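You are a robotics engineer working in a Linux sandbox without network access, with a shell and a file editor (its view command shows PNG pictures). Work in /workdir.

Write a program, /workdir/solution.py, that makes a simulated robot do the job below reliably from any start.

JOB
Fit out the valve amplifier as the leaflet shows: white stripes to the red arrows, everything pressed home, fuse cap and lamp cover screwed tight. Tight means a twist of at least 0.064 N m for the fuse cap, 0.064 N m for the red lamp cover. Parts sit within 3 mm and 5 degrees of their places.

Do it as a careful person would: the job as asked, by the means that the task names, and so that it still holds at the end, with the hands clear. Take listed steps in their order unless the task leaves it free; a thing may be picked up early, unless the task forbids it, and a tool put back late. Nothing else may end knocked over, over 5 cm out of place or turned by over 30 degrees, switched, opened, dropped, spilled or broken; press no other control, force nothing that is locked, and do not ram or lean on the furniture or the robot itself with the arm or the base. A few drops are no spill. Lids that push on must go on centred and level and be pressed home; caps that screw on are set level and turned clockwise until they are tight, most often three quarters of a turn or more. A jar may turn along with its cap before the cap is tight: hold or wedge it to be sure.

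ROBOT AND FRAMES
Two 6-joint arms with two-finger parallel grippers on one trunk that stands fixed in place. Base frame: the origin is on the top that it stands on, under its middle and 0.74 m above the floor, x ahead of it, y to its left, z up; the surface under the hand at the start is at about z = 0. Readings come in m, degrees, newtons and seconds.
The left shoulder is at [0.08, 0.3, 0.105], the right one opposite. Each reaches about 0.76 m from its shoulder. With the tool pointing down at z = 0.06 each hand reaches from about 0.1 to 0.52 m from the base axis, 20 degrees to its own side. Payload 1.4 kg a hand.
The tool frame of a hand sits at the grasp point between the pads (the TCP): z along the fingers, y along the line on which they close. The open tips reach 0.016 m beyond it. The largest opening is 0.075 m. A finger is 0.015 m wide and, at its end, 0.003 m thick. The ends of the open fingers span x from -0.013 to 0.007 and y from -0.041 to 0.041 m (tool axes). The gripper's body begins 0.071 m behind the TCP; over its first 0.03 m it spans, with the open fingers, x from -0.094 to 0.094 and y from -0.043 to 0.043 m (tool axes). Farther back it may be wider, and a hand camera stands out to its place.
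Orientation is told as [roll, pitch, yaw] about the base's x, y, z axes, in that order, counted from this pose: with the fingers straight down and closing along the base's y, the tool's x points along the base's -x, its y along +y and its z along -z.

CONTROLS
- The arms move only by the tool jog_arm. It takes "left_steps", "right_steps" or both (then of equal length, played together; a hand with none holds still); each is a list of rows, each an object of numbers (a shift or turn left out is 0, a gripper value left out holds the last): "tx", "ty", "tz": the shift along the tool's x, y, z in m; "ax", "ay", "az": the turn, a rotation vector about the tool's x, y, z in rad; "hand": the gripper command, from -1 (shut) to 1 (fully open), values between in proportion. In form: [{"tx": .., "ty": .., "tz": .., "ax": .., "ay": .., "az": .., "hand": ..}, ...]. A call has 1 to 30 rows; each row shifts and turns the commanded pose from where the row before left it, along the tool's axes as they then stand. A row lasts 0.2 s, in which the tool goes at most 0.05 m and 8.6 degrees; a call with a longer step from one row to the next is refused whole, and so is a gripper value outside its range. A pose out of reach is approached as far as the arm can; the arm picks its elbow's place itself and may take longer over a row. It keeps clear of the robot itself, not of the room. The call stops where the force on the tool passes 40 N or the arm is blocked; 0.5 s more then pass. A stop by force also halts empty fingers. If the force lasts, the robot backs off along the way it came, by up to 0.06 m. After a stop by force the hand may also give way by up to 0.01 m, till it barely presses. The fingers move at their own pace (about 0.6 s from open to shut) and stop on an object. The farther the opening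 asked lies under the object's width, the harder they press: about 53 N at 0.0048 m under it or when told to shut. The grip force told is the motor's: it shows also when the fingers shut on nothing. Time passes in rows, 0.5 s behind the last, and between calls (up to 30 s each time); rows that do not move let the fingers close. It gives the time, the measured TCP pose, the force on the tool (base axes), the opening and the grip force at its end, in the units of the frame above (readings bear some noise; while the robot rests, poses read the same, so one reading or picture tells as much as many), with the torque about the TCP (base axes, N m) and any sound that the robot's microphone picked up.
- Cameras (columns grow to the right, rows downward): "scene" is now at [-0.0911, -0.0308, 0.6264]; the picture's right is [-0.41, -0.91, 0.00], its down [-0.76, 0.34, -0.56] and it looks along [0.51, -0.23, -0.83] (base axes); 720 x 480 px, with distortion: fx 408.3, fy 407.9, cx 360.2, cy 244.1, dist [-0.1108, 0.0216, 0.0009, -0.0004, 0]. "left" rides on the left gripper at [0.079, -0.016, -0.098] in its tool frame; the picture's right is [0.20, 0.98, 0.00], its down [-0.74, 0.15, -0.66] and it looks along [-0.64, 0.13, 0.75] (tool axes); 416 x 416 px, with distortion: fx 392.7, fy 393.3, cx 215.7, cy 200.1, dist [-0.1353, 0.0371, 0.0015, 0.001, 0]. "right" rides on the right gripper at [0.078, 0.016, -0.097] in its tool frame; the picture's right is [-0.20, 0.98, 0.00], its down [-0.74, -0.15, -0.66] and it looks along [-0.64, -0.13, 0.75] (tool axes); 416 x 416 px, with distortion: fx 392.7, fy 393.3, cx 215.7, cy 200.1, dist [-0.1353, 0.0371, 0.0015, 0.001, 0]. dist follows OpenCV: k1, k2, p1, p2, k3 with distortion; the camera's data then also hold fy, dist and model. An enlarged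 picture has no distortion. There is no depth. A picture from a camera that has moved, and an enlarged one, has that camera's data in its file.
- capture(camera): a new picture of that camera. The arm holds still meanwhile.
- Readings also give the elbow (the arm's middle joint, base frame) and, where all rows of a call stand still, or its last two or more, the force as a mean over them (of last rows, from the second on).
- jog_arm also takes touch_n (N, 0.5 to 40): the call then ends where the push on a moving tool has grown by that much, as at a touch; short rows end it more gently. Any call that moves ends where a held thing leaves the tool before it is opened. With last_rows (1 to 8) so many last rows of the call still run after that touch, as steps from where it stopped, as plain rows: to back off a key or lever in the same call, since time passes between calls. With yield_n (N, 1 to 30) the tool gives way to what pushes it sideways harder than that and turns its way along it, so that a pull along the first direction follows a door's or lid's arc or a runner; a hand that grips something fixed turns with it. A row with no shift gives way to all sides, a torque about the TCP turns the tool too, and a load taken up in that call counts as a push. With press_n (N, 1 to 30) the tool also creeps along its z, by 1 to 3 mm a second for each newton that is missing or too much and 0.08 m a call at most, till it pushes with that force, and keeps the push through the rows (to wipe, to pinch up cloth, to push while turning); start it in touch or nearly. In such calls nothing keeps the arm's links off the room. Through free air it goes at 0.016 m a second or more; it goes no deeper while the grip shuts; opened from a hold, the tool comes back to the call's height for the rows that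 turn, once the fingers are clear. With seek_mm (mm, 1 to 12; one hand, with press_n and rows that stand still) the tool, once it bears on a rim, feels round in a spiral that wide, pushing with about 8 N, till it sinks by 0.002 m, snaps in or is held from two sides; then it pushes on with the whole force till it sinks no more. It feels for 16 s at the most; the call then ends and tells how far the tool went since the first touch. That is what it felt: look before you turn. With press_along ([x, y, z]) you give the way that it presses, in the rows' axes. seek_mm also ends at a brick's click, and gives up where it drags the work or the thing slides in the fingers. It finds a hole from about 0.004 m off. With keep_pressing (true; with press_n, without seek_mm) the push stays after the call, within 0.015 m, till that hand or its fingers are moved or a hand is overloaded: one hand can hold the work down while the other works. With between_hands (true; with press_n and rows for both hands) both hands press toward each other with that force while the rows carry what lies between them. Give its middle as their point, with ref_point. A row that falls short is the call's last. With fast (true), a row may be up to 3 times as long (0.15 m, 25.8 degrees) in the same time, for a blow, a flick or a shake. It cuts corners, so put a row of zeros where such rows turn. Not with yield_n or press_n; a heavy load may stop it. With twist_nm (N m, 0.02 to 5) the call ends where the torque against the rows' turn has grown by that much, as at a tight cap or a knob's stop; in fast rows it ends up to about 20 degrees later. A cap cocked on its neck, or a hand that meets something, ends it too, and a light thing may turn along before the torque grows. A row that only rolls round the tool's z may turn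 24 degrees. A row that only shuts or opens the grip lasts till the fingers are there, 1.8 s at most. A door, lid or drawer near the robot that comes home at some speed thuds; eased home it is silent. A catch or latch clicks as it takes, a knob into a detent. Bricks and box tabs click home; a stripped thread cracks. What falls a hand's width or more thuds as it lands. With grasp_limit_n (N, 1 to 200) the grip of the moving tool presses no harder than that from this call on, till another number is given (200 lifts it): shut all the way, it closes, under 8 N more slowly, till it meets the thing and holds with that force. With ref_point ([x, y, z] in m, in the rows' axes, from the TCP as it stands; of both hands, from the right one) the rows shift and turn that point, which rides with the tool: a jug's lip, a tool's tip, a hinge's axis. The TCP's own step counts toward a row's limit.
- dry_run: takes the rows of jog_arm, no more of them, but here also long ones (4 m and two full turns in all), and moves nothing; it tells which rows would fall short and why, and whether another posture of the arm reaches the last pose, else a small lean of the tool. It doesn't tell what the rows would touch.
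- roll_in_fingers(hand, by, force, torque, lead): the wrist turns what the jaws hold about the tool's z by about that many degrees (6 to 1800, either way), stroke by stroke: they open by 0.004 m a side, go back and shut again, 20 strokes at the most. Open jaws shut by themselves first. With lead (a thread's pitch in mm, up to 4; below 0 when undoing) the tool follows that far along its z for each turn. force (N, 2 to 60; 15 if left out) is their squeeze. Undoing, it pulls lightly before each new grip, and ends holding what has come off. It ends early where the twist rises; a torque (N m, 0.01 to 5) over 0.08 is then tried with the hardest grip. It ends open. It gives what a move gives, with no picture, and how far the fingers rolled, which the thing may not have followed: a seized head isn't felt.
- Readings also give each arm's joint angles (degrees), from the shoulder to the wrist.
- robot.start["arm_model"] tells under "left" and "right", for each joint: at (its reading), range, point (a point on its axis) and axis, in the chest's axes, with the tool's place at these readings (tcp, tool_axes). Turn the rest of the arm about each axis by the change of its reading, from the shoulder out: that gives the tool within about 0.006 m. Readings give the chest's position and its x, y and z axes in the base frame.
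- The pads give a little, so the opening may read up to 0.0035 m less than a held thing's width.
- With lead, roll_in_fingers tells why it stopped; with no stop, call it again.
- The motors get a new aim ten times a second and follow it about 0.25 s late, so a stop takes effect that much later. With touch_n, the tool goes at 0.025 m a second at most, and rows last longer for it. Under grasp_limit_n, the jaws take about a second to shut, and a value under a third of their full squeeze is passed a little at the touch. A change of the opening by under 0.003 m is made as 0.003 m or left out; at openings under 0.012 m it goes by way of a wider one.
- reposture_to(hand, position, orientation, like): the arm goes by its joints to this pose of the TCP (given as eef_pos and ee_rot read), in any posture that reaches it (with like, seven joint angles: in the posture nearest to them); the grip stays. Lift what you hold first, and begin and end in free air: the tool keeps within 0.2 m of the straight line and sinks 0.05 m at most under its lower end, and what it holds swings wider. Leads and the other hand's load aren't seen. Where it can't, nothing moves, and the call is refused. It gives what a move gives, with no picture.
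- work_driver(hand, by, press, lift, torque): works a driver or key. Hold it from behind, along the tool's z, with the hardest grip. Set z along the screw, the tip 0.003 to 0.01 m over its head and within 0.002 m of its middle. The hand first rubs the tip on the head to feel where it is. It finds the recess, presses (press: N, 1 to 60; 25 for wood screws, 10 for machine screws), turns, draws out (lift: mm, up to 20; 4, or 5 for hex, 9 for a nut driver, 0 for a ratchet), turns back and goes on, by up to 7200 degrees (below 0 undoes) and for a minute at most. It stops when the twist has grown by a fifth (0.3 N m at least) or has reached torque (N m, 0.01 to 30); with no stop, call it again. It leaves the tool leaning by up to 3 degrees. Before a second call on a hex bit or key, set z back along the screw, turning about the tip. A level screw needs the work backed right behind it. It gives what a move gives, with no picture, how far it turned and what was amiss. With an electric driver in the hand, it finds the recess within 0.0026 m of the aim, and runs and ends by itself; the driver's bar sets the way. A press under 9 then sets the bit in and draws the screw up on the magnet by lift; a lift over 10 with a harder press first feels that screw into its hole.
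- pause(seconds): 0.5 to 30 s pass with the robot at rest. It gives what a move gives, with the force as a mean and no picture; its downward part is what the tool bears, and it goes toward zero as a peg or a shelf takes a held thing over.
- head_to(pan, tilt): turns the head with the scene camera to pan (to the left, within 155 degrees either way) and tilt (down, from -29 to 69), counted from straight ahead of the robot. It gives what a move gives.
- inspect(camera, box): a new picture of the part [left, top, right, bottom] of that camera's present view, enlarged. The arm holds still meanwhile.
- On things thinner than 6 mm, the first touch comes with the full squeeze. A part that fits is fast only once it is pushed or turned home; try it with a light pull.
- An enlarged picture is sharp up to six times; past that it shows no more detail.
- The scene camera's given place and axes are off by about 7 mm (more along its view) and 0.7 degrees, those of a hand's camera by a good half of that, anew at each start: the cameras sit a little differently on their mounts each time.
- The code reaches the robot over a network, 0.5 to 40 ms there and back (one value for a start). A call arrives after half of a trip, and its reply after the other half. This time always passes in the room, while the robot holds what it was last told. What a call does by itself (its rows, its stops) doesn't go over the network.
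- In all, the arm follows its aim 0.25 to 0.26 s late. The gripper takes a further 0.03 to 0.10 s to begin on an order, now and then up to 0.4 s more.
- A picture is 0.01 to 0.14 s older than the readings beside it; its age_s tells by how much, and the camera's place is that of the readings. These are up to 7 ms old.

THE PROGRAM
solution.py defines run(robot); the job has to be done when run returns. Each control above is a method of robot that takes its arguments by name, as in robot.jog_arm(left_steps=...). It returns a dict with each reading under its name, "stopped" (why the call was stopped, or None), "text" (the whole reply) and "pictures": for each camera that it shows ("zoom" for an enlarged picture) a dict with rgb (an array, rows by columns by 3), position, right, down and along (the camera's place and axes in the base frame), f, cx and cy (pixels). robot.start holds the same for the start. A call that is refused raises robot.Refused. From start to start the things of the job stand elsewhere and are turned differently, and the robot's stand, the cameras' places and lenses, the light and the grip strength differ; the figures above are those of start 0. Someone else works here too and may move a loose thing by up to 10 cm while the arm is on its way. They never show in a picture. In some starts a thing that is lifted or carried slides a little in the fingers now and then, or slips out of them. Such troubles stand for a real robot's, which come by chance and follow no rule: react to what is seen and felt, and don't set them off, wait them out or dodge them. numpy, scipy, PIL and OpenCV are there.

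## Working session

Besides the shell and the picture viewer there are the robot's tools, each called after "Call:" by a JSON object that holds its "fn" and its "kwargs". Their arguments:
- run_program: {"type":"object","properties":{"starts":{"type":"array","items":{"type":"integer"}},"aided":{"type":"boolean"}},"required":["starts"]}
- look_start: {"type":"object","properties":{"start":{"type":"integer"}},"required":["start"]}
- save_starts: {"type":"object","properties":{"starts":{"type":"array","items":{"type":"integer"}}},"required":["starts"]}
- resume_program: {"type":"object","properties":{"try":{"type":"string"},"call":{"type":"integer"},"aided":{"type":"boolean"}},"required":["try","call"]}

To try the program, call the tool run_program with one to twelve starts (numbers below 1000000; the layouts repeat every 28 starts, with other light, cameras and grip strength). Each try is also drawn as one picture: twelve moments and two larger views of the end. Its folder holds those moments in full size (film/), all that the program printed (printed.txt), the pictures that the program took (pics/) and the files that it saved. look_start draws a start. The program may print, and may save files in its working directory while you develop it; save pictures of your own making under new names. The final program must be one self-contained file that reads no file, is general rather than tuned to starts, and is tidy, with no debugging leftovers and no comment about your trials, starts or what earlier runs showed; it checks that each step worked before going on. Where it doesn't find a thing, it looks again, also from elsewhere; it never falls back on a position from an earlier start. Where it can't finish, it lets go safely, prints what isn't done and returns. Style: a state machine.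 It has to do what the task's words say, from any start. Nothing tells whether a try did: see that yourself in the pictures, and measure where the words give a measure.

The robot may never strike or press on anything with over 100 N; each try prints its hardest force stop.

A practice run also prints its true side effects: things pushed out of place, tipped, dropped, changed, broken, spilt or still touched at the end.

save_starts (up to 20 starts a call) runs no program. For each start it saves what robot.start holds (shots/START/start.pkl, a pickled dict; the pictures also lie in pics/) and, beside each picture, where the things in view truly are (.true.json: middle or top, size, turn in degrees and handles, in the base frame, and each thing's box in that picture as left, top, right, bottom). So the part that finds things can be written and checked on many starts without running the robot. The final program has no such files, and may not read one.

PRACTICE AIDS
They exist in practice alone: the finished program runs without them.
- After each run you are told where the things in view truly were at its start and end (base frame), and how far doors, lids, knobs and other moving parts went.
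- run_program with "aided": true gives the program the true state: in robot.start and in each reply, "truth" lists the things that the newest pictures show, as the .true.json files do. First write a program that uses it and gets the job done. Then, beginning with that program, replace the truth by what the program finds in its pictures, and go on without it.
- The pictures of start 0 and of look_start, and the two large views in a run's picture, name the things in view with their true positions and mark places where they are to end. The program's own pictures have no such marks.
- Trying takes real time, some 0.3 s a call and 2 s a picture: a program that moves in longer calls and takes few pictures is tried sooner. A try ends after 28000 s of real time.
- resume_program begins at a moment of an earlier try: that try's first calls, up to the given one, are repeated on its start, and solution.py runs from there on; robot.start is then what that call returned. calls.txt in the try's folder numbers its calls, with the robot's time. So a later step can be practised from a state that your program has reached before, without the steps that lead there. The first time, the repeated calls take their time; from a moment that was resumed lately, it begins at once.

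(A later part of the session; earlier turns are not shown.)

```bash
cd /workdir; cat src/70_plan.py
```

```text
# ----------------------------------------------------------------------------
# Planning how a part gets to its seat, by way of rests where it is gripped anew
# ----------------------------------------------------------------------------

PARK = np.array([0, -45, 100, 20, 90, 0]) * DEG
SPINS = 24
SPIN_STEP = 2 * np.pi / SPINS
LEANS = np.array([0] + [sign * lean for lean in (8, 16, 24, 32, 40, 45, 50, 55, 60, 68, 79, 90, 105, 120) for sign in (1, -1)]) * DEG
FINGER_ROOM, LEAST_GAP, LEAST_MARGIN, HOVER = 0.005, 0.003, 3 * DEG, 0.035
HOPELESS, ARC_STEP = 20.0, 8 * DEG
DECK_RESTS = [(-0.066, -0.045), (0.03, 0.155), (0.0, -0.168)]
RACK_RESTS = [(-0.062, 0.0), (0.062, 0.0)]
TRAY_RESTS = [(x, y) for x in (-0.045, 0.02, 0.085) for y in (-0.04, 0.04)]


@functools.cache
def grasps_of(kind):
    """The ways to hold a part: for each the side, the opening and the tool's pose in the part's frame.

    The fingers close across the axis. With no lean they point down along it; the hand's camera is on the x side.
    """
    bite = float(np.clip(kind.radius - 0.006, 0.002, 0.006))
    heights, solids, grasps = np.linspace(0, kind.length, 100), Part(kind, pose()).solids(), []
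    for height, lean in itertools.product(np.array(kind.holds) * MM, LEANS):
        tool = pose(axis_turn(1, lean) @ np.diag([1, -1, -1]), (0, 0, height)) @ pose(place=(0, 0, bite - TIP_Z))
        x, _, z = apply(inverse(tool), heights[:, None] * UP).T
        radius = kind.radius_at(heights[(z < TIP_Z) & (z > -0.04) & (x < FINGER_EDGE_X) & (x > finger_back(z))]).max()
        for side in SIDES:
            palm = hand_spheres(side, 0)
            palm = palm[palm[:, 2] < -0.06]
            if radius < kind.radius_at(height) + 0.0012 and gaps(solids, apply(tool, palm[:, :3]), palm[:, 3], floor=False) > 0.006:
                grasps.append((side, 2 * (kind.radius + FINGER_ROOM), tool))
    return grasps


def margins(calibration, side, joints):
    return joint_margin(joints - calibration.joint_errors(side, np.zeros(6)))


def empty_hand(side, opening, solids):
    """A router for the open hand while the other arm is parked."""
    return Router(side, solids + idle_arm(other_side(side), PARK), hand_spheres(side, opening))


def room_for(calibration, router, tools):
    """The gap round the arm at tool poses; -1 where it does not reach."""
    joints = joints_for(router.side, tools)
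    good = margins(calibration, router.side, joints) > LEAST_MARGIN / 2
    room = np.full(good.shape, -1.0)
    room[good] = router.gaps(joints[good])
    return room


def way_off(calibration, router, tool, length):
    """The shift by which the tool best gets clear from a pose, and the least gap on that way."""
    back, inward = -tool[:3, 2], unit((arm_root(router.side) - tool[:3, 3]) * (1, 1, 0))
    ways = length * unit(np.array([back, back + 0.5 * UP, back + 2 * UP, UP, UP + 0.5 * inward, back + UP + inward, back + 0.5 * inward]))
    shares = np.array([0.15, 0.4, 0.7, 1.0])
    room = room_for(calibration, router, shifted(tool, ways[:, None] * shares[:, None]))
    best = np.argmax(np.minimum(room, 0.002 + 0.01 * shares).sum(1) + 3 * np.minimum(room.min(1), 0.003) - 0.0002 * np.arange(len(ways)))
    return ways[best], room[best].min()


def way_from(calibration, bench, part, side, opening, tool):
    """The same for the open hand, so far that it is well clear of the part."""
    router, hand = empty_hand(side, opening, bench.obstacles([part]) + part.solids()), hand_spheres(side, opening)
    for length in (HOVER, 0.05, 0.065, 0.08):
        way, room = way_off(calibration, router, tool, length)
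        if room < -0.5 or gaps(part.solids(), apply(shifted(tool, way), hand[:, :3]), hand[:, 3], floor=False) > 0.009:
            break
    return way, room


@dataclass(eq=False)
class Rest:
    """A pose in which a part may be, but for its spin, and how far it has to be lifted from there."""

    frame: np.ndarray
    lift: float = 0.02
    cost: float = 0.0


class Hole(Rest):
    """A rest in the rack, which a valve finds as it does a seat."""

    rim, play, slide = RACK_TOP - 0.002, 0.0008, 0.0065


@dataclass
class Pick:
    """How a part is taken: the open hand comes to the tool pose from that pose shifted by the way."""

    cost: float
    side: str
    opening: float
    tool: np.ndarray
    way: np.ndarray


def rest_of(part):
    """The rest in which a part is, and its spin there."""
    if part.stands:
        return Rest(part.frame, 0.02 + 0.012 * (part.in_rack or part.in_stand)), 0
    frame = along_axis(part.frame[:3, 2], part.frame[:3, 3])
    return Rest(frame), round(heading((inverse(frame) @ part.frame)[:3, 0]) / SPIN_STEP)


def free_rests(bench, part, solids):
    """Places where a part can be put down: lying on the mat, standing on something flat, or in the rack."""
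    kind, spots = part.kind, level_grid((0.1, 0.56), (-0.8, 0.7), 0.0, 0.025).reshape(-1, 3)
    spots = spots[on_mat(bench.chassis, spots, 0.08)]
    room = np.min([gaps(solids, spots[:, None] + height * UP, 0.0, floor=False) for height in (0.003, 0.03)], 0)
    reach = np.min([abs(np.linalg.norm(spots - arm_root(side) * (1, 1, 0), axis=1) - 0.3) for side in SIDES], 0)
    merit, rests = np.where((room > min(kind.length / 2 + 0.012, FAR - 0.001)) & (reach < 0.2), room - 0.1 * reach, -np.inf), []
    for _ in range(14):
        spot = spots[np.argmax(merit)]
        if np.isinf(merit.max()):
            break
        merit[np.linalg.norm(spots - spot, axis=1) < 0.08] = -np.inf
        feet, axes = bench.laid(kind, np.tile(spot, (12, 1)), heading(circle(12)))
        rests += [Rest(along_axis(axis, foot), cost=0.2) for foot, axis in zip(feet, axes)]
        if kind.radius > 0.004 and not kind.stripe:
            rests.append(Rest(pose(place=spot), cost=0.1))
    raised = [Hole(bench.rack @ flat_pose(*hole, 0, RACK_FOOT), 0.032, 0.3) for hole in RACK_HOLES if kind.stripe]
    for frame, top, places in ((bench.chassis, DECK_Z, DECK_RESTS), (bench.rack, RACK_TOP, RACK_RESTS), (bench.tray, TRAY_TOP, TRAY_RESTS)):
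        raised += [Rest(frame @ flat_pose(*place, 0, top), cost=0.3) for place in places if 0.006 < kind.radius < 0.012]
    above = [rest.frame[:3, 3] + (rest.lift - 0.02 + kind.radius + 0.012) * UP for rest in raised]
    return rests + list(itertools.compress(raised, gaps(solids, np.reshape(above, (-1, 1, 3)), kind.radius, floor=False) > 0.006))


def crowding(gap):
    return 0.8 * np.clip(1.3 - gap / 0.01, 0, 1) ** 2 + 0.15 * np.clip(1 - gap / 0.03, 0, 1)


class Reaches:
    """All the ways in which an arm can hold a part at some rests; the fields are arrays of equal length."""

    def __init__(self, calibration, solids, part, rests, grasps, slant=0.15):
        frames, lifts = np.reshape([rest.frame for rest in rests], (-1, 4, 4)), np.array([rest.lift for rest in rests])
        holds = spun(np.arange(SPINS) * SPIN_STEP)[:, None] @ np.array([tool for _, _, tool in grasps])
        upward = np.einsum("ri,sgij->rsgj", frames[:, 2, :3], holds[..., :3, 1:3])
        level = (upward[..., 1] < -0.45) & (abs(upward[..., 0]) < slant)
        rows = []
        for side, opening in sorted({grasp[:2] for grasp in grasps}):
            rest, spin, grasp = np.nonzero(level & [grasp[:2] == (side, opening) for grasp in grasps])
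            tools = frames[rest] @ holds[spin, grasp]
            joints, above = (joints_for(side, shifted(tools, share * lifts[rest, None] * UP)) for share in (0, 1))
            margin = np.minimum(margins(calibration, side, joints), margins(calibration, side, above))
            good, router = np.flatnonzero(margin > LEAST_MARGIN), empty_hand(side, opening, solids)
            for batch in np.array_split(good, 1 + len(good) // 400):
                gap = router.gaps(joints[batch])
                cost = crowding(gap) + 0.2 * np.clip(1 - margin[batch] / (15 * DEG), 0, 1) + 0.25 * (1 + tools[batch, 2, 2])
                cost += abs(tools[batch, 2, 1]) + part.dislike(side, joints[batch])
                rows.append(np.column_stack([rest[batch], spin[batch], grasp[batch], cost, joints[batch]])[gap > LEAST_GAP])
        table = np.concatenate(rows)
        self.rest, self.spin, self.grasp = table[:, :3].T.astype(int)
        self.cost, self.joints = table[:, 3], table[:, 4:]

    def least(self, rows, count, values):
        """For each row and spin, the least of these ways' costs added to a table's values at the opposite spin."""
        best = np.full((count, SPINS), np.inf)
        np.minimum.at(best, rows, self.cost[:, None] + np.take_along_axis(values, (self.spin[:, None] - np.arange(SPINS)) % SPINS, 1))
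        return best


def detour(posture, joints):
    """The cost of getting from where the arm is; it makes a new plan keep to the last one."""
    return 0.3 * np.tanh(sweep(posture, joints) / 8)


class TightSpot:
    """The search for some hold on a part that is too far away or too close to other things for the plain ones.

    A hold is given by the tool's three angles, the height on the part, how far the fingertips pass
    its axis, where across the pads that lies, and how much the way in is steeper than the tool.
    """

    def __init__(self, calibration, solids, part, side, posture):
        self.calibration, self.part, self.side, self.posture = calibration, part, side, posture
        kind, self.router = part.kind, empty_hand(side, 0.0, solids)
        self.low = np.array([-75 * DEG, -60 * DEG, -np.pi, 0.018 if kind.stripe else 0.003, 0.0015, -0.01, 0.0])
        self.high = np.array([75 * DEG, 60 * DEG, np.pi, kind.length - 0.004, 0.008, 0.004, 1.5])
        heights = np.union1d(kind.heights, np.linspace(0, kind.length, 9))[:, None, None]
        self.skin = apply(part.frame, (heights * UP + kind.radius_at(heights) * circle(12)).reshape(-1, 3))
        self.shut = hand_spheres(side, 0.0)
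        self.parting = hand_spheres(side, 1.0) - self.shut

    def holds(self, values):
        """Tool poses, openings and ways in."""
        pitch, slant, roll, height, bite, across, steeper = np.clip(values, self.low, self.high).T
        turn = axis_turn(2, heading(self.part.middle - arm_root(self.side))) @ axis_turn(1, pitch) @ axis_turn(0, slant)
        pad = np.column_stack([np.maximum(across, finger_back(TIP_Z - bite) + 0.003), 0 * bite, TIP_Z - bite])
        tools = pose(turn @ axis_turn(2, roll) @ TOOL_DOWN, self.part.point(height)) @ pose(place=-pad)
        x, y, z = np.moveaxis(apply(inverse(tools), self.skin), -1, 0)
        between = (z < TIP_Z + 0.006) & (x < FINGER_EDGE_X + 0.006) & (x > finger_back(z) - 0.006)
        half = np.maximum(np.where(between, abs(y), 0).max(1), self.part.kind.radius_at(height))
        return tools, 2 * (half + 0.0035), HOVER * unit(steeper[:, None] * UP - tools[:, :3, 2])

    def rate(self, values):
        """How good holds are, and their least gaps."""
        tools, openings, ways = self.holds(values)
        skew = np.arcsin(np.minimum(abs(tools[:, :3, 1] @ self.part.frame[:3, 2]), 1))
        path = joints_for(self.side, shifted(tools, np.array([0, 0.5, 1])[:, None, None] * ways))
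        good = (margins(self.calibration, self.side, path).min(0) > LEAST_MARGIN) & (openings < FULL_OPENING)
        good &= (skew < 25 * DEG) | (self.part.kind.length < 0.03)
        palm, room = self.shut[self.shut[:, 2] < -0.06], np.full(len(values), -1.0)
        if good.any():
            self.router.on_tool = self.shut + self.parting * openings[good, None, None]
            room[good] = np.min([self.router.gaps(joints[good]) for joints in path]
                                + [gaps(self.part.solids(), apply(tools[good], palm[:, :3]), palm[:, 3], floor=False)], 0)
        merit = np.minimum(room, 0.007) + 0.8 * np.clip(values[:, 4], 0, 0.005) - 0.007 * np.minimum(skew, 100 * DEG - skew)
        bother = 0.01 * detour(self.posture, path[2]) + 0.003 * self.part.dislike(self.side, path[0])
        return merit - np.nan_to_num(bother) - 0.002 * abs(tools[:, 2, 1]), room

    def best(self):
        values = np.random.default_rng(0).uniform(self.low, self.high, (6000, len(self.low)))
        merits, found = self.rate(values)[0], []
        spread = (self.high - self.low) * (0.06, 0.06, 0.025, 0.15, 0.2, 0.2, 0.2)
        while len(found) < 5 and merits.max() > -0.5:
            seed = values[np.argmax(merits)]
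            merits[np.linalg.norm(values[:, :3] - seed[:3], axis=1) < 0.5] = -1
            found.append(seed + climb(lambda offsets, _: self.rate(seed + offsets)[0], spread, 8, 64))
        if not found:
            return None
        merits, room = self.rate(np.array(found))
        best = np.argmax(merits)
        tool, opening, way = (entry[best] for entry in self.holds(np.array(found)))
        return Pick(HOPELESS / 2 - 100 * merits[best], self.side, opening, tool, way) if room[best] > 0.0005 else None


class Plan:
    """What it costs to bring a part to one of some seats, from each rest and each grasp, at each spin of its stripe.

    Rests keep clear of the later solids, which are those of the parts still to be seated.
    """

    def __init__(self, calibration, bench, part, seats, later):
        self.calibration, self.bench, self.part, self.seats, self.later = calibration, bench, part, seats, later
        kind, solids = part.kind, bench.obstacles([part]) + later
        self.grasps = grasps_of(kind)
        self.rests = free_rests(bench, part, solids)
        between = Reaches(calibration, solids, part, self.rests, self.grasps)
        self.to_seat = np.full((len(self.grasps), SPINS), np.inf)
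        ways = self.seat_ways(self.grasps)
        np.minimum.at(self.to_seat, (ways.grasp, ways.spin), ways.cost)
        if not kind.stripe:
            self.to_seat[:] = self.to_seat.min(1, keepdims=True)
        self.by_rest = np.full(self.to_seat.shape, np.inf)
        for _ in range(4):
            onward = between.least(between.rest, len(self.rests), np.minimum(self.to_seat, self.by_rest)[between.grasp])
            self.from_rest = np.minimum(onward, HOPELESS) + np.array([1 + rest.cost for rest in self.rests])[:, None]
            self.by_rest = between.least(between.grasp, len(self.grasps), self.from_rest[between.rest])

    def seat_ways(self, grasps):
        kind = self.part.kind
        rests = [Rest(seat.frame(self.bench.chassis), seat.lift) for seat in self.seats]
        ways = Reaches(self.calibration, self.bench.obstacles([self.part]), self.part, rests, grasps)
        lean = np.array([np.arctan2(-tool[0, 2], -tool[2, 2]) for _, _, tool in grasps])[ways.grasp]
        ways.cost += (1.5 if kind.length > 0.05 else 4.0) * (abs(lean - 12 * DEG) / (45 * DEG)) ** 2
        foot = apply(inverse(np.array([tool @ self.calibration.mount(side) for side, _, tool in grasps])), [(0, 0, -self.seats[0].view)])[:, 0]
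        ways.cost += 6 * np.maximum(-foot[:, 1] / foot[:, 2] - 0.36, 0)[ways.grasp]
        if kind.stripe:
            turn = abs(wrap(ways.spin * SPIN_STEP))
            ways.cost += np.where((turn < 50 * DEG) & (lean > -20 * DEG), 0.3 * turn, np.inf)
        return ways

    def pick(self, may_seat, postures):
        """How the part is best taken from where it is, or None; the postures are those that the arms have now."""
        rest, spin = rest_of(self.part)
        solids = self.bench.obstacles([self.part])
        ways = Reaches(self.calibration, solids, self.part, [rest], self.grasps, 0.3)
        onward = np.minimum(self.to_seat, self.by_rest) if may_seat else self.by_rest
        now = np.array([postures[side] for side, _, _ in self.grasps])[ways.grasp]
        costs = ways.cost + onward[ways.grasp, (ways.spin - spin) % SPINS] + detour(now, ways.joints)
        for index in np.argsort(costs)[:min(25, np.isfinite(costs).sum())]:
            side, opening, _ = self.grasps[ways.grasp[index]]
            tool = tool_pose(side, ways.joints[index])
            way, room = way_from(self.calibration, self.bench, self.part, side, opening, tool)
            if room > 0.002:
                return Pick(costs[index], side, opening, tool, way)
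        picks = [TightSpot(self.calibration, solids, self.part, side, postures[side]).best() for side in SIDES]
        return min(filter(None, picks), key=lambda pick: pick.cost, default=None)

    def puts(self, side, opening, grip, may_seat):
        """The seats and rests for a part that is held so, best first, each with the part's pose there."""
        spin = heading(inverse(grip)[:3, 1]) + np.pi / 2
        whole, choices = round(spin / SPIN_STEP), []
        if may_seat:
            turn = whole * SPIN_STEP if self.part.kind.stripe else spin
            ways = self.seat_ways([(side, opening, spun(-turn) @ inverse(grip))])
            costs = np.where((ways.spin == whole % SPINS) | (not self.part.kind.stripe), ways.cost, np.inf)
            choices += [(cost, self.seats[rest], self.seats[rest].frame(self.bench.chassis) @ spun(at * SPIN_STEP - turn))
                        for cost, rest, at in zip(costs, ways.rest, ways.spin)]
        solids = self.bench.obstacles([self.part])
        router = empty_hand(side, opening, solids)
        for rests, later in ((self.rests, self.later), (self.rests, []), (self.tipped_rests(), [])):
            ways = Reaches(self.calibration, solids + later, self.part, rests, [(side, opening, spun(-spin) @ inverse(grip))], 0.75)
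            costs = ways.cost + (self.from_rest[ways.rest, (ways.spin - whole) % SPINS] if rests is self.rests else 0)
            choices += [(cost, rests[rest], rests[rest].frame @ spun(at * SPIN_STEP - spin)) for cost, rest, at in zip(costs, ways.rest, ways.spin)]
            for cost, place, frame in sorted((choice for choice in choices if np.isfinite(choice[0])), key=lambda choice: choice[0])[:40]:
                column = shifted(frame @ inverse(grip), np.linspace(0, place.lift, 5)[:, None] * UP)
                if room_for(self.calibration, router, column).min() > 0.001:
                    yield place, frame
            choices = []

    def tipped_rests(self):
        """Poses on the mat from which the part falls over into a rest, for a hold that allows nothing better."""
        rests = []
        for rest, tip in itertools.product(self.rests, (-50 * DEG, -25 * DEG, 25 * DEG, 50 * DEG)):
            if abs(rest.frame[2, 2]) < 0.8 and (abs(tip) < 30 * DEG or self.part.kind.length < 0.05):
                frame = rest.frame @ pose(axis_turn(1, tip))
                middle = apply(rest.frame, UP * self.part.kind.length / 2) - apply(frame, UP * self.part.kind.length / 2)
                rests.append(Rest(shifted(frame, np.append(middle[:2], 0.0015 - Part(self.part.kind, frame).corners()[:, 2].min()))))
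        return rests


def turning_hold(calibration, bench, part):
    """The hold on a cap in which it can be turned farthest, and the tool's poses clockwise from there; or None."""
    spins, holds = -np.arange(0, 2 * np.pi - 0.01, ARC_STEP), []
    for side, opening, grasp in grasps_of(part.kind):
        tools = pose(place=part.frame[:3, 3]) @ spun(spins) @ grasp
        room = room_for(calibration, empty_hand(side, opening, bench.obstacles([part])), tools)
        joints = joints_for(side, tools)
        free = (room > 0.004) & (sweep(joints, np.roll(joints, 1, 0)) < 3) & (grasp[2, 2] < -0.6)
        for first in np.flatnonzero(free):
            arc = (first + np.arange(min(np.argmin(np.roll(free, -first)), 20))) % len(spins)
            if len(arc) > 3:
                cost = 20 / len(arc) + crowding(room[arc].min()) + 3 * (1 + grasp[2, 2]) + part.dislike(side, joints[first])
                holds.append((cost, side, opening, tools[arc]))
    for cost, side, opening, tools in sorted(holds, key=lambda hold: hold[0])[:25]:
        way, room = way_from(calibration, bench, part, side, opening, tools[0])
        if room > 0.002:
            return Pick(cost, side, opening, tools[0], way), tools
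    return None
```

```bash
cd /workdir; cat src/30_rig.py src/65_edges.py
```

```text
# ----------------------------------------------------------------------------
# The robot, moved in true (calibrated) poses
# ----------------------------------------------------------------------------

FULL_OPENING = 0.075
ROW_SECONDS = 0.2
JOINT_LAG = 0.3 * DEG
STIFFNESS = np.array([85.0, 85.0, 85.0, 12.0, 12.0, 12.0])
ROW_KEYS = ("tx", "ty", "tz", "ax", "ay", "az")
ROW_LIMITS = np.array([0.049, 8.4 * DEG])


def straight_poses(start, end, count):
    """Evenly spaced poses after the start, up to the end."""
    step = step_between(start, end)
    shares = np.arange(1, count + 1)[:, None] / count
    return start @ pose(Rotation.from_rotvec(shares * step[3:]).as_matrix(), shares * step[:3])


def bent(side, joints, point, force):
    """What the soft arm has to be told, so that in this posture a point of the tool exerts that force."""
    return joints + slopes(lambda posture: apply(tool_pose(side, posture), point), joints)[1].T @ force / STIFFNESS


class Rig:
    """The arms, the head and the cameras."""

    def __init__(self, robot):
        self.robot, self.reply = robot, robot.start
        self.calibration = Calibration(robot.start)
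        self.commanded = {side: read_tool(robot.start, side) for side in SIDES}
        self.lenses = {name: Picture(name, data) for name, data in robot.start["pictures"].items()}
        self.aim = {side: FULL_OPENING for side in SIDES}
        self.stopped, self.heard = set(), ""

    def call(self, control, **arguments):
        try:
            reply = getattr(self.robot, control)(**arguments)
        except self.robot.Refused as refusal:
            raise Trouble(f"{control} was refused: {refusal}") from None
        self.heard += "".join(line for line in reply["text"].splitlines() if line.startswith("heard"))
        if "left_eef_pos" in reply:
            self.reply = reply
            for side in SIDES:
                self.calibration.arm_moved(side, self.read_joints(side))
        return reply

    def read_joints(self, side):
        joints = joints_for(side, read_tool(self.reply, side))
        told = np.array(self.reply[side + "_joint angles"])[[0, 1, 3, 4, 5, 6]] * DEG
        return joints if np.all(abs(joints - told) < 1 * DEG) else told

    def joints(self, side):
        return self.calibration.true_joints(side, self.read_joints(side))

    def tool(self, side):
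        return tool_pose(side, self.joints(side))

    def width(self, side):
        return self.reply[side + "_width"]

    def force(self, side):
        return np.array(self.reply[side + "_contact_force"])

    # Looking

    def turn_head(self, point):
        offset = point - self.lenses["scene"].told[:3, 3]
        tilt = np.arctan2(-offset[2], np.hypot(offset[0], offset[1]))
        self.call("head_to", pan=float(np.clip(heading(offset) / DEG, -150, 150)), tilt=float(np.clip(tilt / DEG, -25, 68)))
        self.calibration.head_moved()
        return self.look("scene")

    def look(self, camera):
        picture = Picture(camera, self.call("capture", camera=camera)["pictures"][camera])
        self.calibration.locate(picture)
        self.lenses[camera] = picture
        return picture

    def lens(self, camera):
        """The camera as it stands now, for telling where things will show."""
        lens = self.lenses[camera]
        view = Picture.__new__(Picture)
        view.__dict__.update(lens.__dict__)
        if camera != "scene":
            view.told = read_tool(self.reply, camera) @ self.calibration.nominal_mount[camera]
        self.calibration.locate(view)
        return view

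    def look_closely(self, camera, points, border=0.01):
        """An enlarged picture of these points, or None if they are out of view."""
        lens, points = self.lens(camera), np.reshape(points, (-1, 3))
        pixels = lens.project(points)
        if pixels.min() < -2000 or not lens.holds(pixels.mean(0), 4):
            return None
        half = (np.ptp(pixels, axis=0) / 2 + border / lens.scale_at(points.mean(0)))
        half = np.maximum(half, lens.size / 12)
        middle = (pixels.min(0) + pixels.max(0)) / 2
        low, high = np.maximum(middle - half, 0), np.minimum(middle + half, lens.size - 1)
        if np.all(high - low > 0.8 * lens.size):
            return self.look(camera)
        reply = self.call("inspect", camera=camera, box=[int(round(v)) for v in (*low, *high)])
        picture = Picture(camera, reply["pictures"]["zoom"])
        self.calibration.locate(picture)
        return picture

    # Moving

    def jog(self, side, joints, opening=None, **options):
        """Runs through true postures, one for each row. The fingers narrow in the first row or widen in the last."""
        joints = np.reshape(joints, (-1, 6))
        if np.isnan(joints).any():
            raise Trouble("a pose is out of reach")
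        anchors = np.unique(np.r_[np.arange(0, len(joints), 5), len(joints) - 1])
        errors = np.array([joints[k] - self.calibration.read_joints(side, joints[k]) for k in anchors])
        errors = np.column_stack([np.interp(np.arange(len(joints)), anchors, column) for column in errors.T])
        poses, limits = [self.commanded[side]], ROW_LIMITS * (3 if options.get("fast") else 1)
        for target in tool_pose(side, np.clip(joints - errors, JOINT_LOW, JOINT_HIGH)):
            sizes = np.linalg.norm(step_between(poses[-1], target).reshape(2, 3), axis=1)
            poses += list(straight_poses(poses[-1], target, 1 + int(max(sizes / limits))))
        rows = [dict(zip(ROW_KEYS, map(float, step))) for step in step_between(np.array(poses[:-1]), np.array(poses[1:]))]
        if opening is not None:
            row = rows[0 if opening < self.aim[side] else -1]
            row["hand"] = self.grip_command(side, opening)
        for first in range(0, len(rows), 30):
            reply = self.call("jog_arm", **{side + "_steps": rows[first:first + 30]}, **options)
            if reply["stopped"] or "out of reach" in reply["text"]:
                self.commanded[side] = read_tool(reply, side)
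                self.stopped.add(side)
                if not reply["stopped"]:
                    self.relax(side)
                elif "twist_nm" in options and "torque" in reply["stopped"]:
                    return reply
                raise Trouble(f"the {side} arm did not get through its move: {reply['stopped'] or 'out of reach'}")
        self.commanded[side] = poses[-1]
        return reply

    def relax(self, side):
        """After a stop, makes the pose in which the arm stands exactly its commanded one."""
        if side in self.stopped:
            self.stopped.remove(side)
            told, reply = read_tool(self.reply, side), self.reply
            self.call("reposture_to", hand=side, position=reply[side + "_eef_pos"], orientation=reply[side + "_ee_rot"])
            self.commanded[side] = told

    def grip_command(self, side, opening):
        self.aim[side] = float(np.clip(opening, 0, FULL_OPENING))
        return 2 * self.aim[side] / FULL_OPENING - 1

    def set_fingers(self, side, opening, squeeze=200.0):
        self.call("jog_arm", **{side + "_steps": [{"hand": self.grip_command(side, opening)}]}, grasp_limit_n=squeeze)

    def glide(self, side, target, speed=0.08, lead=0.0):
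        """Moves the tool in a straight line; the lead is added to the joints to make up for their lag."""
        start = self.tool(side)
        step = step_between(start, target)
        count = int(np.ceil(max(np.linalg.norm(step[:3]) / (speed * ROW_SECONDS), np.linalg.norm(step[3:]) / (6 * DEG), 1)))
        return self.jog(side, joints_for(side, straight_poses(start, target, count)) + lead)

    def lead_toward(self, side, target):
        """By how much the joints have to be told past a pose to get there."""
        return JOINT_LAG * np.clip((joints_for(side, target) - self.joints(side)) / JOINT_LAG, -1, 1)

    def push(self, side, point, force):
        """Bends the soft arm so that a point of the tool pushes straight down; returns how high the point then is."""
        told = self.calibration.true_joints(side, joints_for(side, self.commanded[side]))
        goal = bent(side, self.joints(side), point, -UP * force)
        self.jog(side, told + np.array([0.4, 0.75, 1, 1])[:, None] * (goal - told))
        return apply(self.tool(side), point)[2]

    def ease(self, side):
        """Takes the push off the arm."""
        told = self.calibration.true_joints(side, joints_for(side, self.commanded[side]))
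        self.jog(side, np.linspace(told, self.joints(side), 3)[1:])


class Descent:
    """Brings a point of the tool exactly over a place and lowers it from there.

    Friction leaves each joint short of its aim by a steady amount if it always comes from
    the same side, so each approach starts a little higher and learns from the one before.
    """

    def __init__(self, rig, side, point, target):
        self.rig, self.side, self.point, self.target = rig, side, point, target
        run_up = joints_for(side, shifted(target, 0.007 * UP)) - joints_for(side, target)
        self.run_up = np.copysign(np.maximum(abs(run_up), 0.7 * DEG), run_up)
        self.lead = -JOINT_LAG * np.sign(self.run_up)

    def miss(self):
        return apply(self.rig.tool(self.side), self.point) - apply(self.target, self.point)

    def hover_at(self, target, tolerance):
        self.target, goal = target, joints_for(self.side, target)
        for _ in range(4):
            self.rig.jog(self.side, [goal + self.run_up] * 2 + [goal + share * self.run_up + self.lead for share in (0.4, 0)])
            self.lead = np.clip(self.lead + goal - self.rig.joints(self.side), -4 * JOINT_LAG, 4 * JOINT_LAG)
            if np.linalg.norm(self.miss()[:2]) < tolerance:
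                return

    def sink(self, depth, speed=0.02):
        """Goes down by so much; returns how far the point has stayed above that."""
        start, self.target = self.target, shifted(self.target, -depth * UP)
        poses = straight_poses(start, self.target, int(np.ceil(max(abs(depth) / (speed * ROW_SECONDS), 1))))
        self.rig.jog(self.side, joints_for(self.side, poses) + self.lead)
        return self.miss()[2]

    def feel_down(self, rim, level):
        """Lowers the point in short steps past a rim, till it is held up or at the level; returns how high it then is."""
        for stop in np.unique(np.maximum(rim - np.array([0.004, 0.009, 0.02, 0.045, 0.07]), level - 0.001))[::-1]:
            short = self.sink(max(apply(self.target, self.point)[2] - stop, 0), 0.02 if stop > rim - 0.01 else 0.04)
            if short > 0.0028 and self.sink(0.0025) - short > 0.0012:
                break
        return apply(self.rig.tool(self.side), self.point)[2]


# ----------------------------------------------------------------------------
# Measuring a part exactly by its edges
# ----------------------------------------------------------------------------

@dataclass
class Contour:
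    """What shows as edges: rims, and the sides of opaque and of clear stretches. All are (height, radius) in mm."""

    opaque: list
    rims: list
    clear: tuple = ()

    def edges(self, eye, spacing):
        """Points on the edges that show from a place in the part's frame, and the ways in which the edges run."""
        eye, points, runs = eye / MM, [], []
        for line in (*self.opaque, *self.clear):
            for (z0, r0), (z1, r1) in zip(line, line[1:]):
                slope = (r1 - r0) / (z1 - z0)
                cosine = (r0 + slope * (eye[2] - z0)) / np.hypot(*eye[:2])
                count = round((z1 - z0) * np.hypot(*unit(eye - z0 * UP)[:2]) / spacing / (1 + (line in self.clear)))
                for angle in heading(eye) + np.array([1, -1]) * np.arccos(cosine) if abs(cosine) < 1 else ():
                    out, rise = np.array([np.cos(angle), np.sin(angle), 0]), (np.arange(count)[:, None] + 0.5) / max(count, 1) * (z1 - z0)
                    points.append((r0 + slope * rise) * out + (z0 + rise) * UP)
                    runs.append(np.tile(unit(slope * out + UP), (count, 1)))
        for z, radius in self.rims:
            ring = circle(int(5 * radius / spacing))
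            points.append(radius * ring + z * UP)
            runs.append(np.cross(UP, ring))
        points, runs = np.concatenate(points), np.concatenate(runs)
        rays, shows = eye - points, np.ones(len(points), bool)
        nearest = -np.sum(points[:, :2] * rays[:, :2], 1) / np.sum(rays[:, :2] ** 2, 1)
        for heights, radii in map(np.transpose, self.opaque):
            levels = np.clip(heights, heights[0] + 0.01, heights[-1] - 0.01)
            shares = np.column_stack([nearest, (levels - points[:, 2:]) / (rays[:, 2:] + 1e-9)])
            x, y, z = np.moveaxis(points[:, None] + shares[..., None] * rays[:, None], -1, 0)
            shows &= ~np.any((shares > 0) & (np.hypot(x, y) < np.interp(z, heights, radii, 0, 0) - 0.1), 1)
        return points[shows] * MM, runs[shows]


def valve_contour(base_top, micas, getter, glass):
    base, discs = [(14, 12.7), (15, 14.3), (base_top, 14.3)], [[(z - 0.3, 10.7), (z + 0.3, 10.7)] for z in micas]
    return Contour([base, *discs, getter], base + [getter[0]] + [(z, 10.7) for z in micas], [[(base_top, 12.8)] + glass])


CONTOURS = {
    TALL: valve_contour(32.4, (43.4, 80.5), [(92.8, 14), (97.4, 10.8), (99.4, 4)],
                        [(37, 16), (89.9, 15.9), (94.8, 14.3), (98.5, 9), (100, 3)]),
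    RECTIFIER: valve_contour(36.5, (48, 92), [(104.2, 12), (108.7, 10.7), (111, 3)],
                             [(43.4, 14), (76.8, 19.3), (88, 16.5), (94.6, 13.1), (104, 12.8), (109, 10.8)]),
    SHORT: valve_contour(32.4, (44, 57.2), [(72, 10.3), (73.8, 7.5), (75.2, 3)], [(36.6, 13.7), (67.2, 13.8), (71.3, 12), (74.2, 7.7), (76, 3)]),
    CAPACITOR: Contour([[(14, 12.7), (15, 14.3), (28, 14.3)], [(28, 15.7), (29, 16.9), (80.3, 16.9), (82, 14.6)]],
                       [(14, 12.7), (15, 14.3), (28, 15.7), (29, 16.9), (82, 14.6), (82, 13.5)]),
    SHIELD: Contour([[(0, 17.6), (7.3, 17.6), (9, 17.15), (67.9, 17.15), (70, 15.2)]],
                    [(0, 17.6), (0, 16.4), (67.9, 17.15), (70, 15.2), (70, 7.5)]),
    KNOB: Contour([[(0, 11.65), (3, 11.65)], [(3, 10.2), (16.2, 9.1), (17, 8.15)]], [(0, 11.65), (3, 11.65), (17, 8.15)]),
    COVER: Contour([[(0, 9.9), (12, 9.8), (13, 8.6), (20.3, 8.3), (24, 5.8), (25.3, 2.8)]], [(0, 9.9), (0, 7)]),
    CAP: Contour([[(0, 10.05), (16, 10.05), (18, 8.6)]], [(0, 10.05), (18, 8.6)]),
    BULB: Contour([[(0, 4.45), (14, 4.45)], [(14, 4.55), (22.5, 4.75), (26, 3.3)]], [(0, 4.45), (14, 4.55), (26, 3.3)]),
    FUSE: Contour([[(0, 3.15), (6, 3.15)], [(6, 2.95), (26, 2.95)], [(26, 3.15), (32, 3.15)]], [(0, 3.15), (6, 3.15), (26, 3.15), (32, 3.15)]),
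    FUSE_IN_STAND: Contour([[(0, 9), (11.7, 9)], [(12, 2.95), (26, 2.95)], [(26, 3.15), (32, 3.15)]], [(0, 9), (11.7, 9), (26, 3.15), (32, 3.15)]),
    FUSE_POST: Contour([[(0, 9.5), (19.1, 9.5)], [(20, 6.55), (25.2, 6.55)]], [(19.1, 9.5), (20, 6.55), (25.2, 6.55), (25.2, 3.3)]),
    SOCKET: Contour([[(0, 16.05), (3.5, 16.05)]], [(3.5, 16.05)]),
    SHAFT: Contour([[(2, 3), (13, 3)]], [(2, 3), (13, 3)]),
    LAMP_POST: Contour([[(0, 9.5), (7, 9.5)], [(7, 6.6), (13, 6.6)]], [(6.8, 9.5), (13, 6.6), (13.5, 5.3)]),
}


def edges_across(sight, pixels, normals, reach):
    """For each pixel, how far off along its normal the strongest edges lie, and how clear they are."""
    steps, along = np.arange(-int(reach) - 3, int(reach) + 4), normals[:, ::-1] * (1, -1)
    lines = np.mean([sample(sight.rgb, pixels[:, None] + steps[:, None] * normals[:, None] + side * along[:, None]) for side in (-1.2, 0, 1.2)], 0)
    slope = np.linalg.norm(lines[:, 2:] - lines[:, :-2], axis=-1)
    before, here, after = slope[:, :-2], slope[:, 1:-1], slope[:, 2:]
    clear = np.where((here > before) & (here >= after), np.tanh((here / np.sqrt(lines[:, 2:-2].mean(-1) + 10)) ** 2 / 3), 0)
    places = steps[2:-2] + 0.5 * (before - after) / np.minimum(before - 2 * here + after, -1e-6)
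    best = np.argsort(-clear * np.exp(-0.5 * (steps[2:-2] / reach) ** 2), axis=1)[:, :6]
    return np.take_along_axis(places, best, 1), np.take_along_axis(clear, best, 1)


def fit_edges(sight, kind, frame, pivot, moves):
    """Fits a part to the edges in a picture; returns its frame and the share of its edges that are met.

    The moves are shifts and turns about the pivot by which it may well be off.
    """
    picture, total, scale = sight.picture, np.zeros(len(moves)), sight.picture.scale_at(pivot)
    fine, chance = max(0.00015 / scale, 0.6), np.random.default_rng(0)

    def moved(offsets):
        return pose(place=pivot) @ from_step(offsets @ moves) @ pose(place=-pivot) @ frame

    for doubt in (1.0, 0.15):
        now = moved(total)
        local, runs = CONTOURS[kind].edges(apply(inverse(now), sight.eye), max(kind.radius / MM / 14, 0.4))
        points = apply(now, local)
        shows = sight.sees(points)
        if shows.sum() < 20:
            return frame, 0.0
        points, runs = points[shows], runs[shows] @ now[:3, :3].T
        pixels = picture.project(points)
        normals = unit(picture.project(points + 1e-4 * runs) - pixels)[:, ::-1] * (1, -1)
        shifts = moves[:, None, :3] + np.cross(moves[:, None, 3:], points - pivot)
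        effects = np.sum((picture.project(points + 0.01 * shifts) - pixels) * normals, -1) / 0.01
        spread = doubt * np.percentile(np.linalg.norm(effects, axis=0), 80)
        places, clear = edges_across(sight, pixels, normals, 2.5 * spread + 3 * fine)
        offsets = doubt * chance.normal(size=(int(50 * doubt), len(moves))) * np.linspace(0, 1.5, int(50 * doubt))[:, None]
        for width in np.geomspace(max(0.4 * spread, 1.5 * fine), fine, 10):
            votes = clear * np.exp(-0.5 * ((places - (offsets @ effects)[..., None]) / width) ** 2)
            weights = votes / (votes.sum(-1, keepdims=True) + 0.2) * 25 / len(points) / width ** 2
            normal = np.einsum("mn,in,jn->mij", weights.sum(-1), effects, effects) + np.eye(len(moves))
            offsets = np.linalg.solve(normal, ((weights * places).sum(-1) @ effects.T - total)[..., None])[..., 0]
        met = votes.max(-1).mean(1)
        best = np.argmax(met - 0.005 * np.sum((offsets + total) ** 2, 1))
        total = total + offsets[best]
    return moved(total), float(met[best]) * min(shows.mean() / 0.3, 1)


def fit_near(sight, kind, frame, pivot, moves, starts):
    """The best fit from the frame itself and from some starts, which are given as multiples of the moves."""
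    fits = []
    for offsets in [np.zeros(len(moves)), *starts]:
        step = offsets @ moves
        start = pose(place=pivot) @ from_step(step) @ pose(place=-pivot) @ frame
        fitted, met = fit_edges(sight, kind, start, pivot + step[:3], moves)
        fits.append((met - 0.03 * offsets.any(), fitted, met))
    return max(fits, key=lambda fit: fit[0])[1:]


def end_on(sight, part, reach):
    """The moves that show if a camera looks along a long part from close by, which are mostly those across its view; else None."""
    ray = unit(part.middle - sight.eye)
    if part.kind.length > 0.05 and abs(ray @ part.frame[:3, 2]) > 0.89 and sight.picture.scale_at(part.middle) < 0.0005:
        return np.array([reach, reach, 0.4 * reach, 1 * DEG, 1 * DEG, 0])[:, None] * np.kron(np.eye(2), along_axis(ray, ray)[:3, :3].T)
    return None


def base_share(sight, kind, frame):
    """How much a valve's base has its own colour, as far as it is in view."""
    if not kind.stripe:
        return 1.0
    points = apply(frame, np.linspace(*kind.stripe, 4)[:, None, None] * MM * UP + 0.0143 * circle(24))
    shows = sight.sees(points) & (circle(24) @ frame[:3, :3].T @ unit(sight.eye - points.mean((0, 1))) > 0.4)
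    shares = sight.share(sight.picture.project(points), COLOURS.index(kind.look[3][2]))
    return (shares[shows].sum() + 3) / (shows.sum() + 3)


def refit(sight, bench, part, reach=0.003):
    """Fits a resting part anew, either way round if that is still in doubt; returns how surely it shows."""
    kind, fits = FUSE_IN_STAND if part.in_stand else part.kind, []
    across = end_on(sight, part, reach) if part.examined else None
    moves = np.diag([reach, reach, 0.0015, 1 * DEG, 1 * DEG, 0 if part.stands else reach / kind.length]) if across is None else across
    for way in (1,) if part.oriented or part.stands or across is not None else (1, -1):
        start = along_axis(*bench.rested(part.kind, part.middle, way * part.frame[:3, 2])[::-1])
        frame, met = fit_near(sight, kind, start, part.middle, moves, 1.8 * circle(4) @ np.eye(3, 6))
        if part.examined and met < part.kind.least:
            wider = fit_near(sight, kind, start, part.middle, moves, 3.6 * circle(10) @ np.eye(3, 6))[0]
            wider, better = fit_edges(sight, kind, wider, part.middle, moves)
            frame, met = (wider, better) if better > met + 0.03 else (frame, met)
        fits.append((frame, met * min(base_share(sight, kind, frame) / 0.3, 1)))
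    fits.sort(key=lambda fit: -fit[1])
    frame, met = fits[0]
    if met > DOUBTFUL * part.kind.least:
        part.move_to(frame[:3, 3], frame[:3, 2])
        part.oriented |= met > part.kind.least and (len(fits) > 1 and met - fits[1][1] > 0.12 or part.stands)
        study(sight, part)
    return met


def fit_held(sight, part, tool):
    """Fits a part between the fingers, as it was or else as it has slid; returns the share of its edges that are met."""
    kind, foot, axis = part.kind, part.frame[:3, 3], part.frame[:3, 2]
    pinch = foot + axis * ((apply(tool, (0, 0, 0.01)) - foot) @ axis)
    ways, across, least = np.kron(np.eye(2), tool[:3, :3].T), end_on(sight, part, 0.001), DOUBTFUL * kind.least
    still = np.array([0.0008, 0.0004, 0.0008, 0.7 * DEG, 1 * DEG, 0.7 * DEG])[:, None] * ways
    slid = np.array([0.003, 0.0005, 0.003, 1.5 * DEG, 5 * DEG, 1.5 * DEG])[:, None] * ways
    frame, met = fit_edges(sight, kind, part.frame, pinch, still if across is None else across)
    near = 1.8 * np.vstack([np.eye(6)[::2], -np.eye(6)[::2]])
    far = [(x, 0, z, 0, turn, 0) for x, z, turn in itertools.product((-3, 0, 3), (-3, 0, 3), (-4, 0, 4))]
    for starts in (near, np.array(far)):
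        other, better = fit_near(sight, kind, part.frame, pinch, slid, starts)
        if better > max(met + (0.05 if across is None else 0.15), least):
            frame, met = other, better
        if met > least:
            part.move_to(frame[:3, 3], frame[:3, 2])
            break
    return met
```

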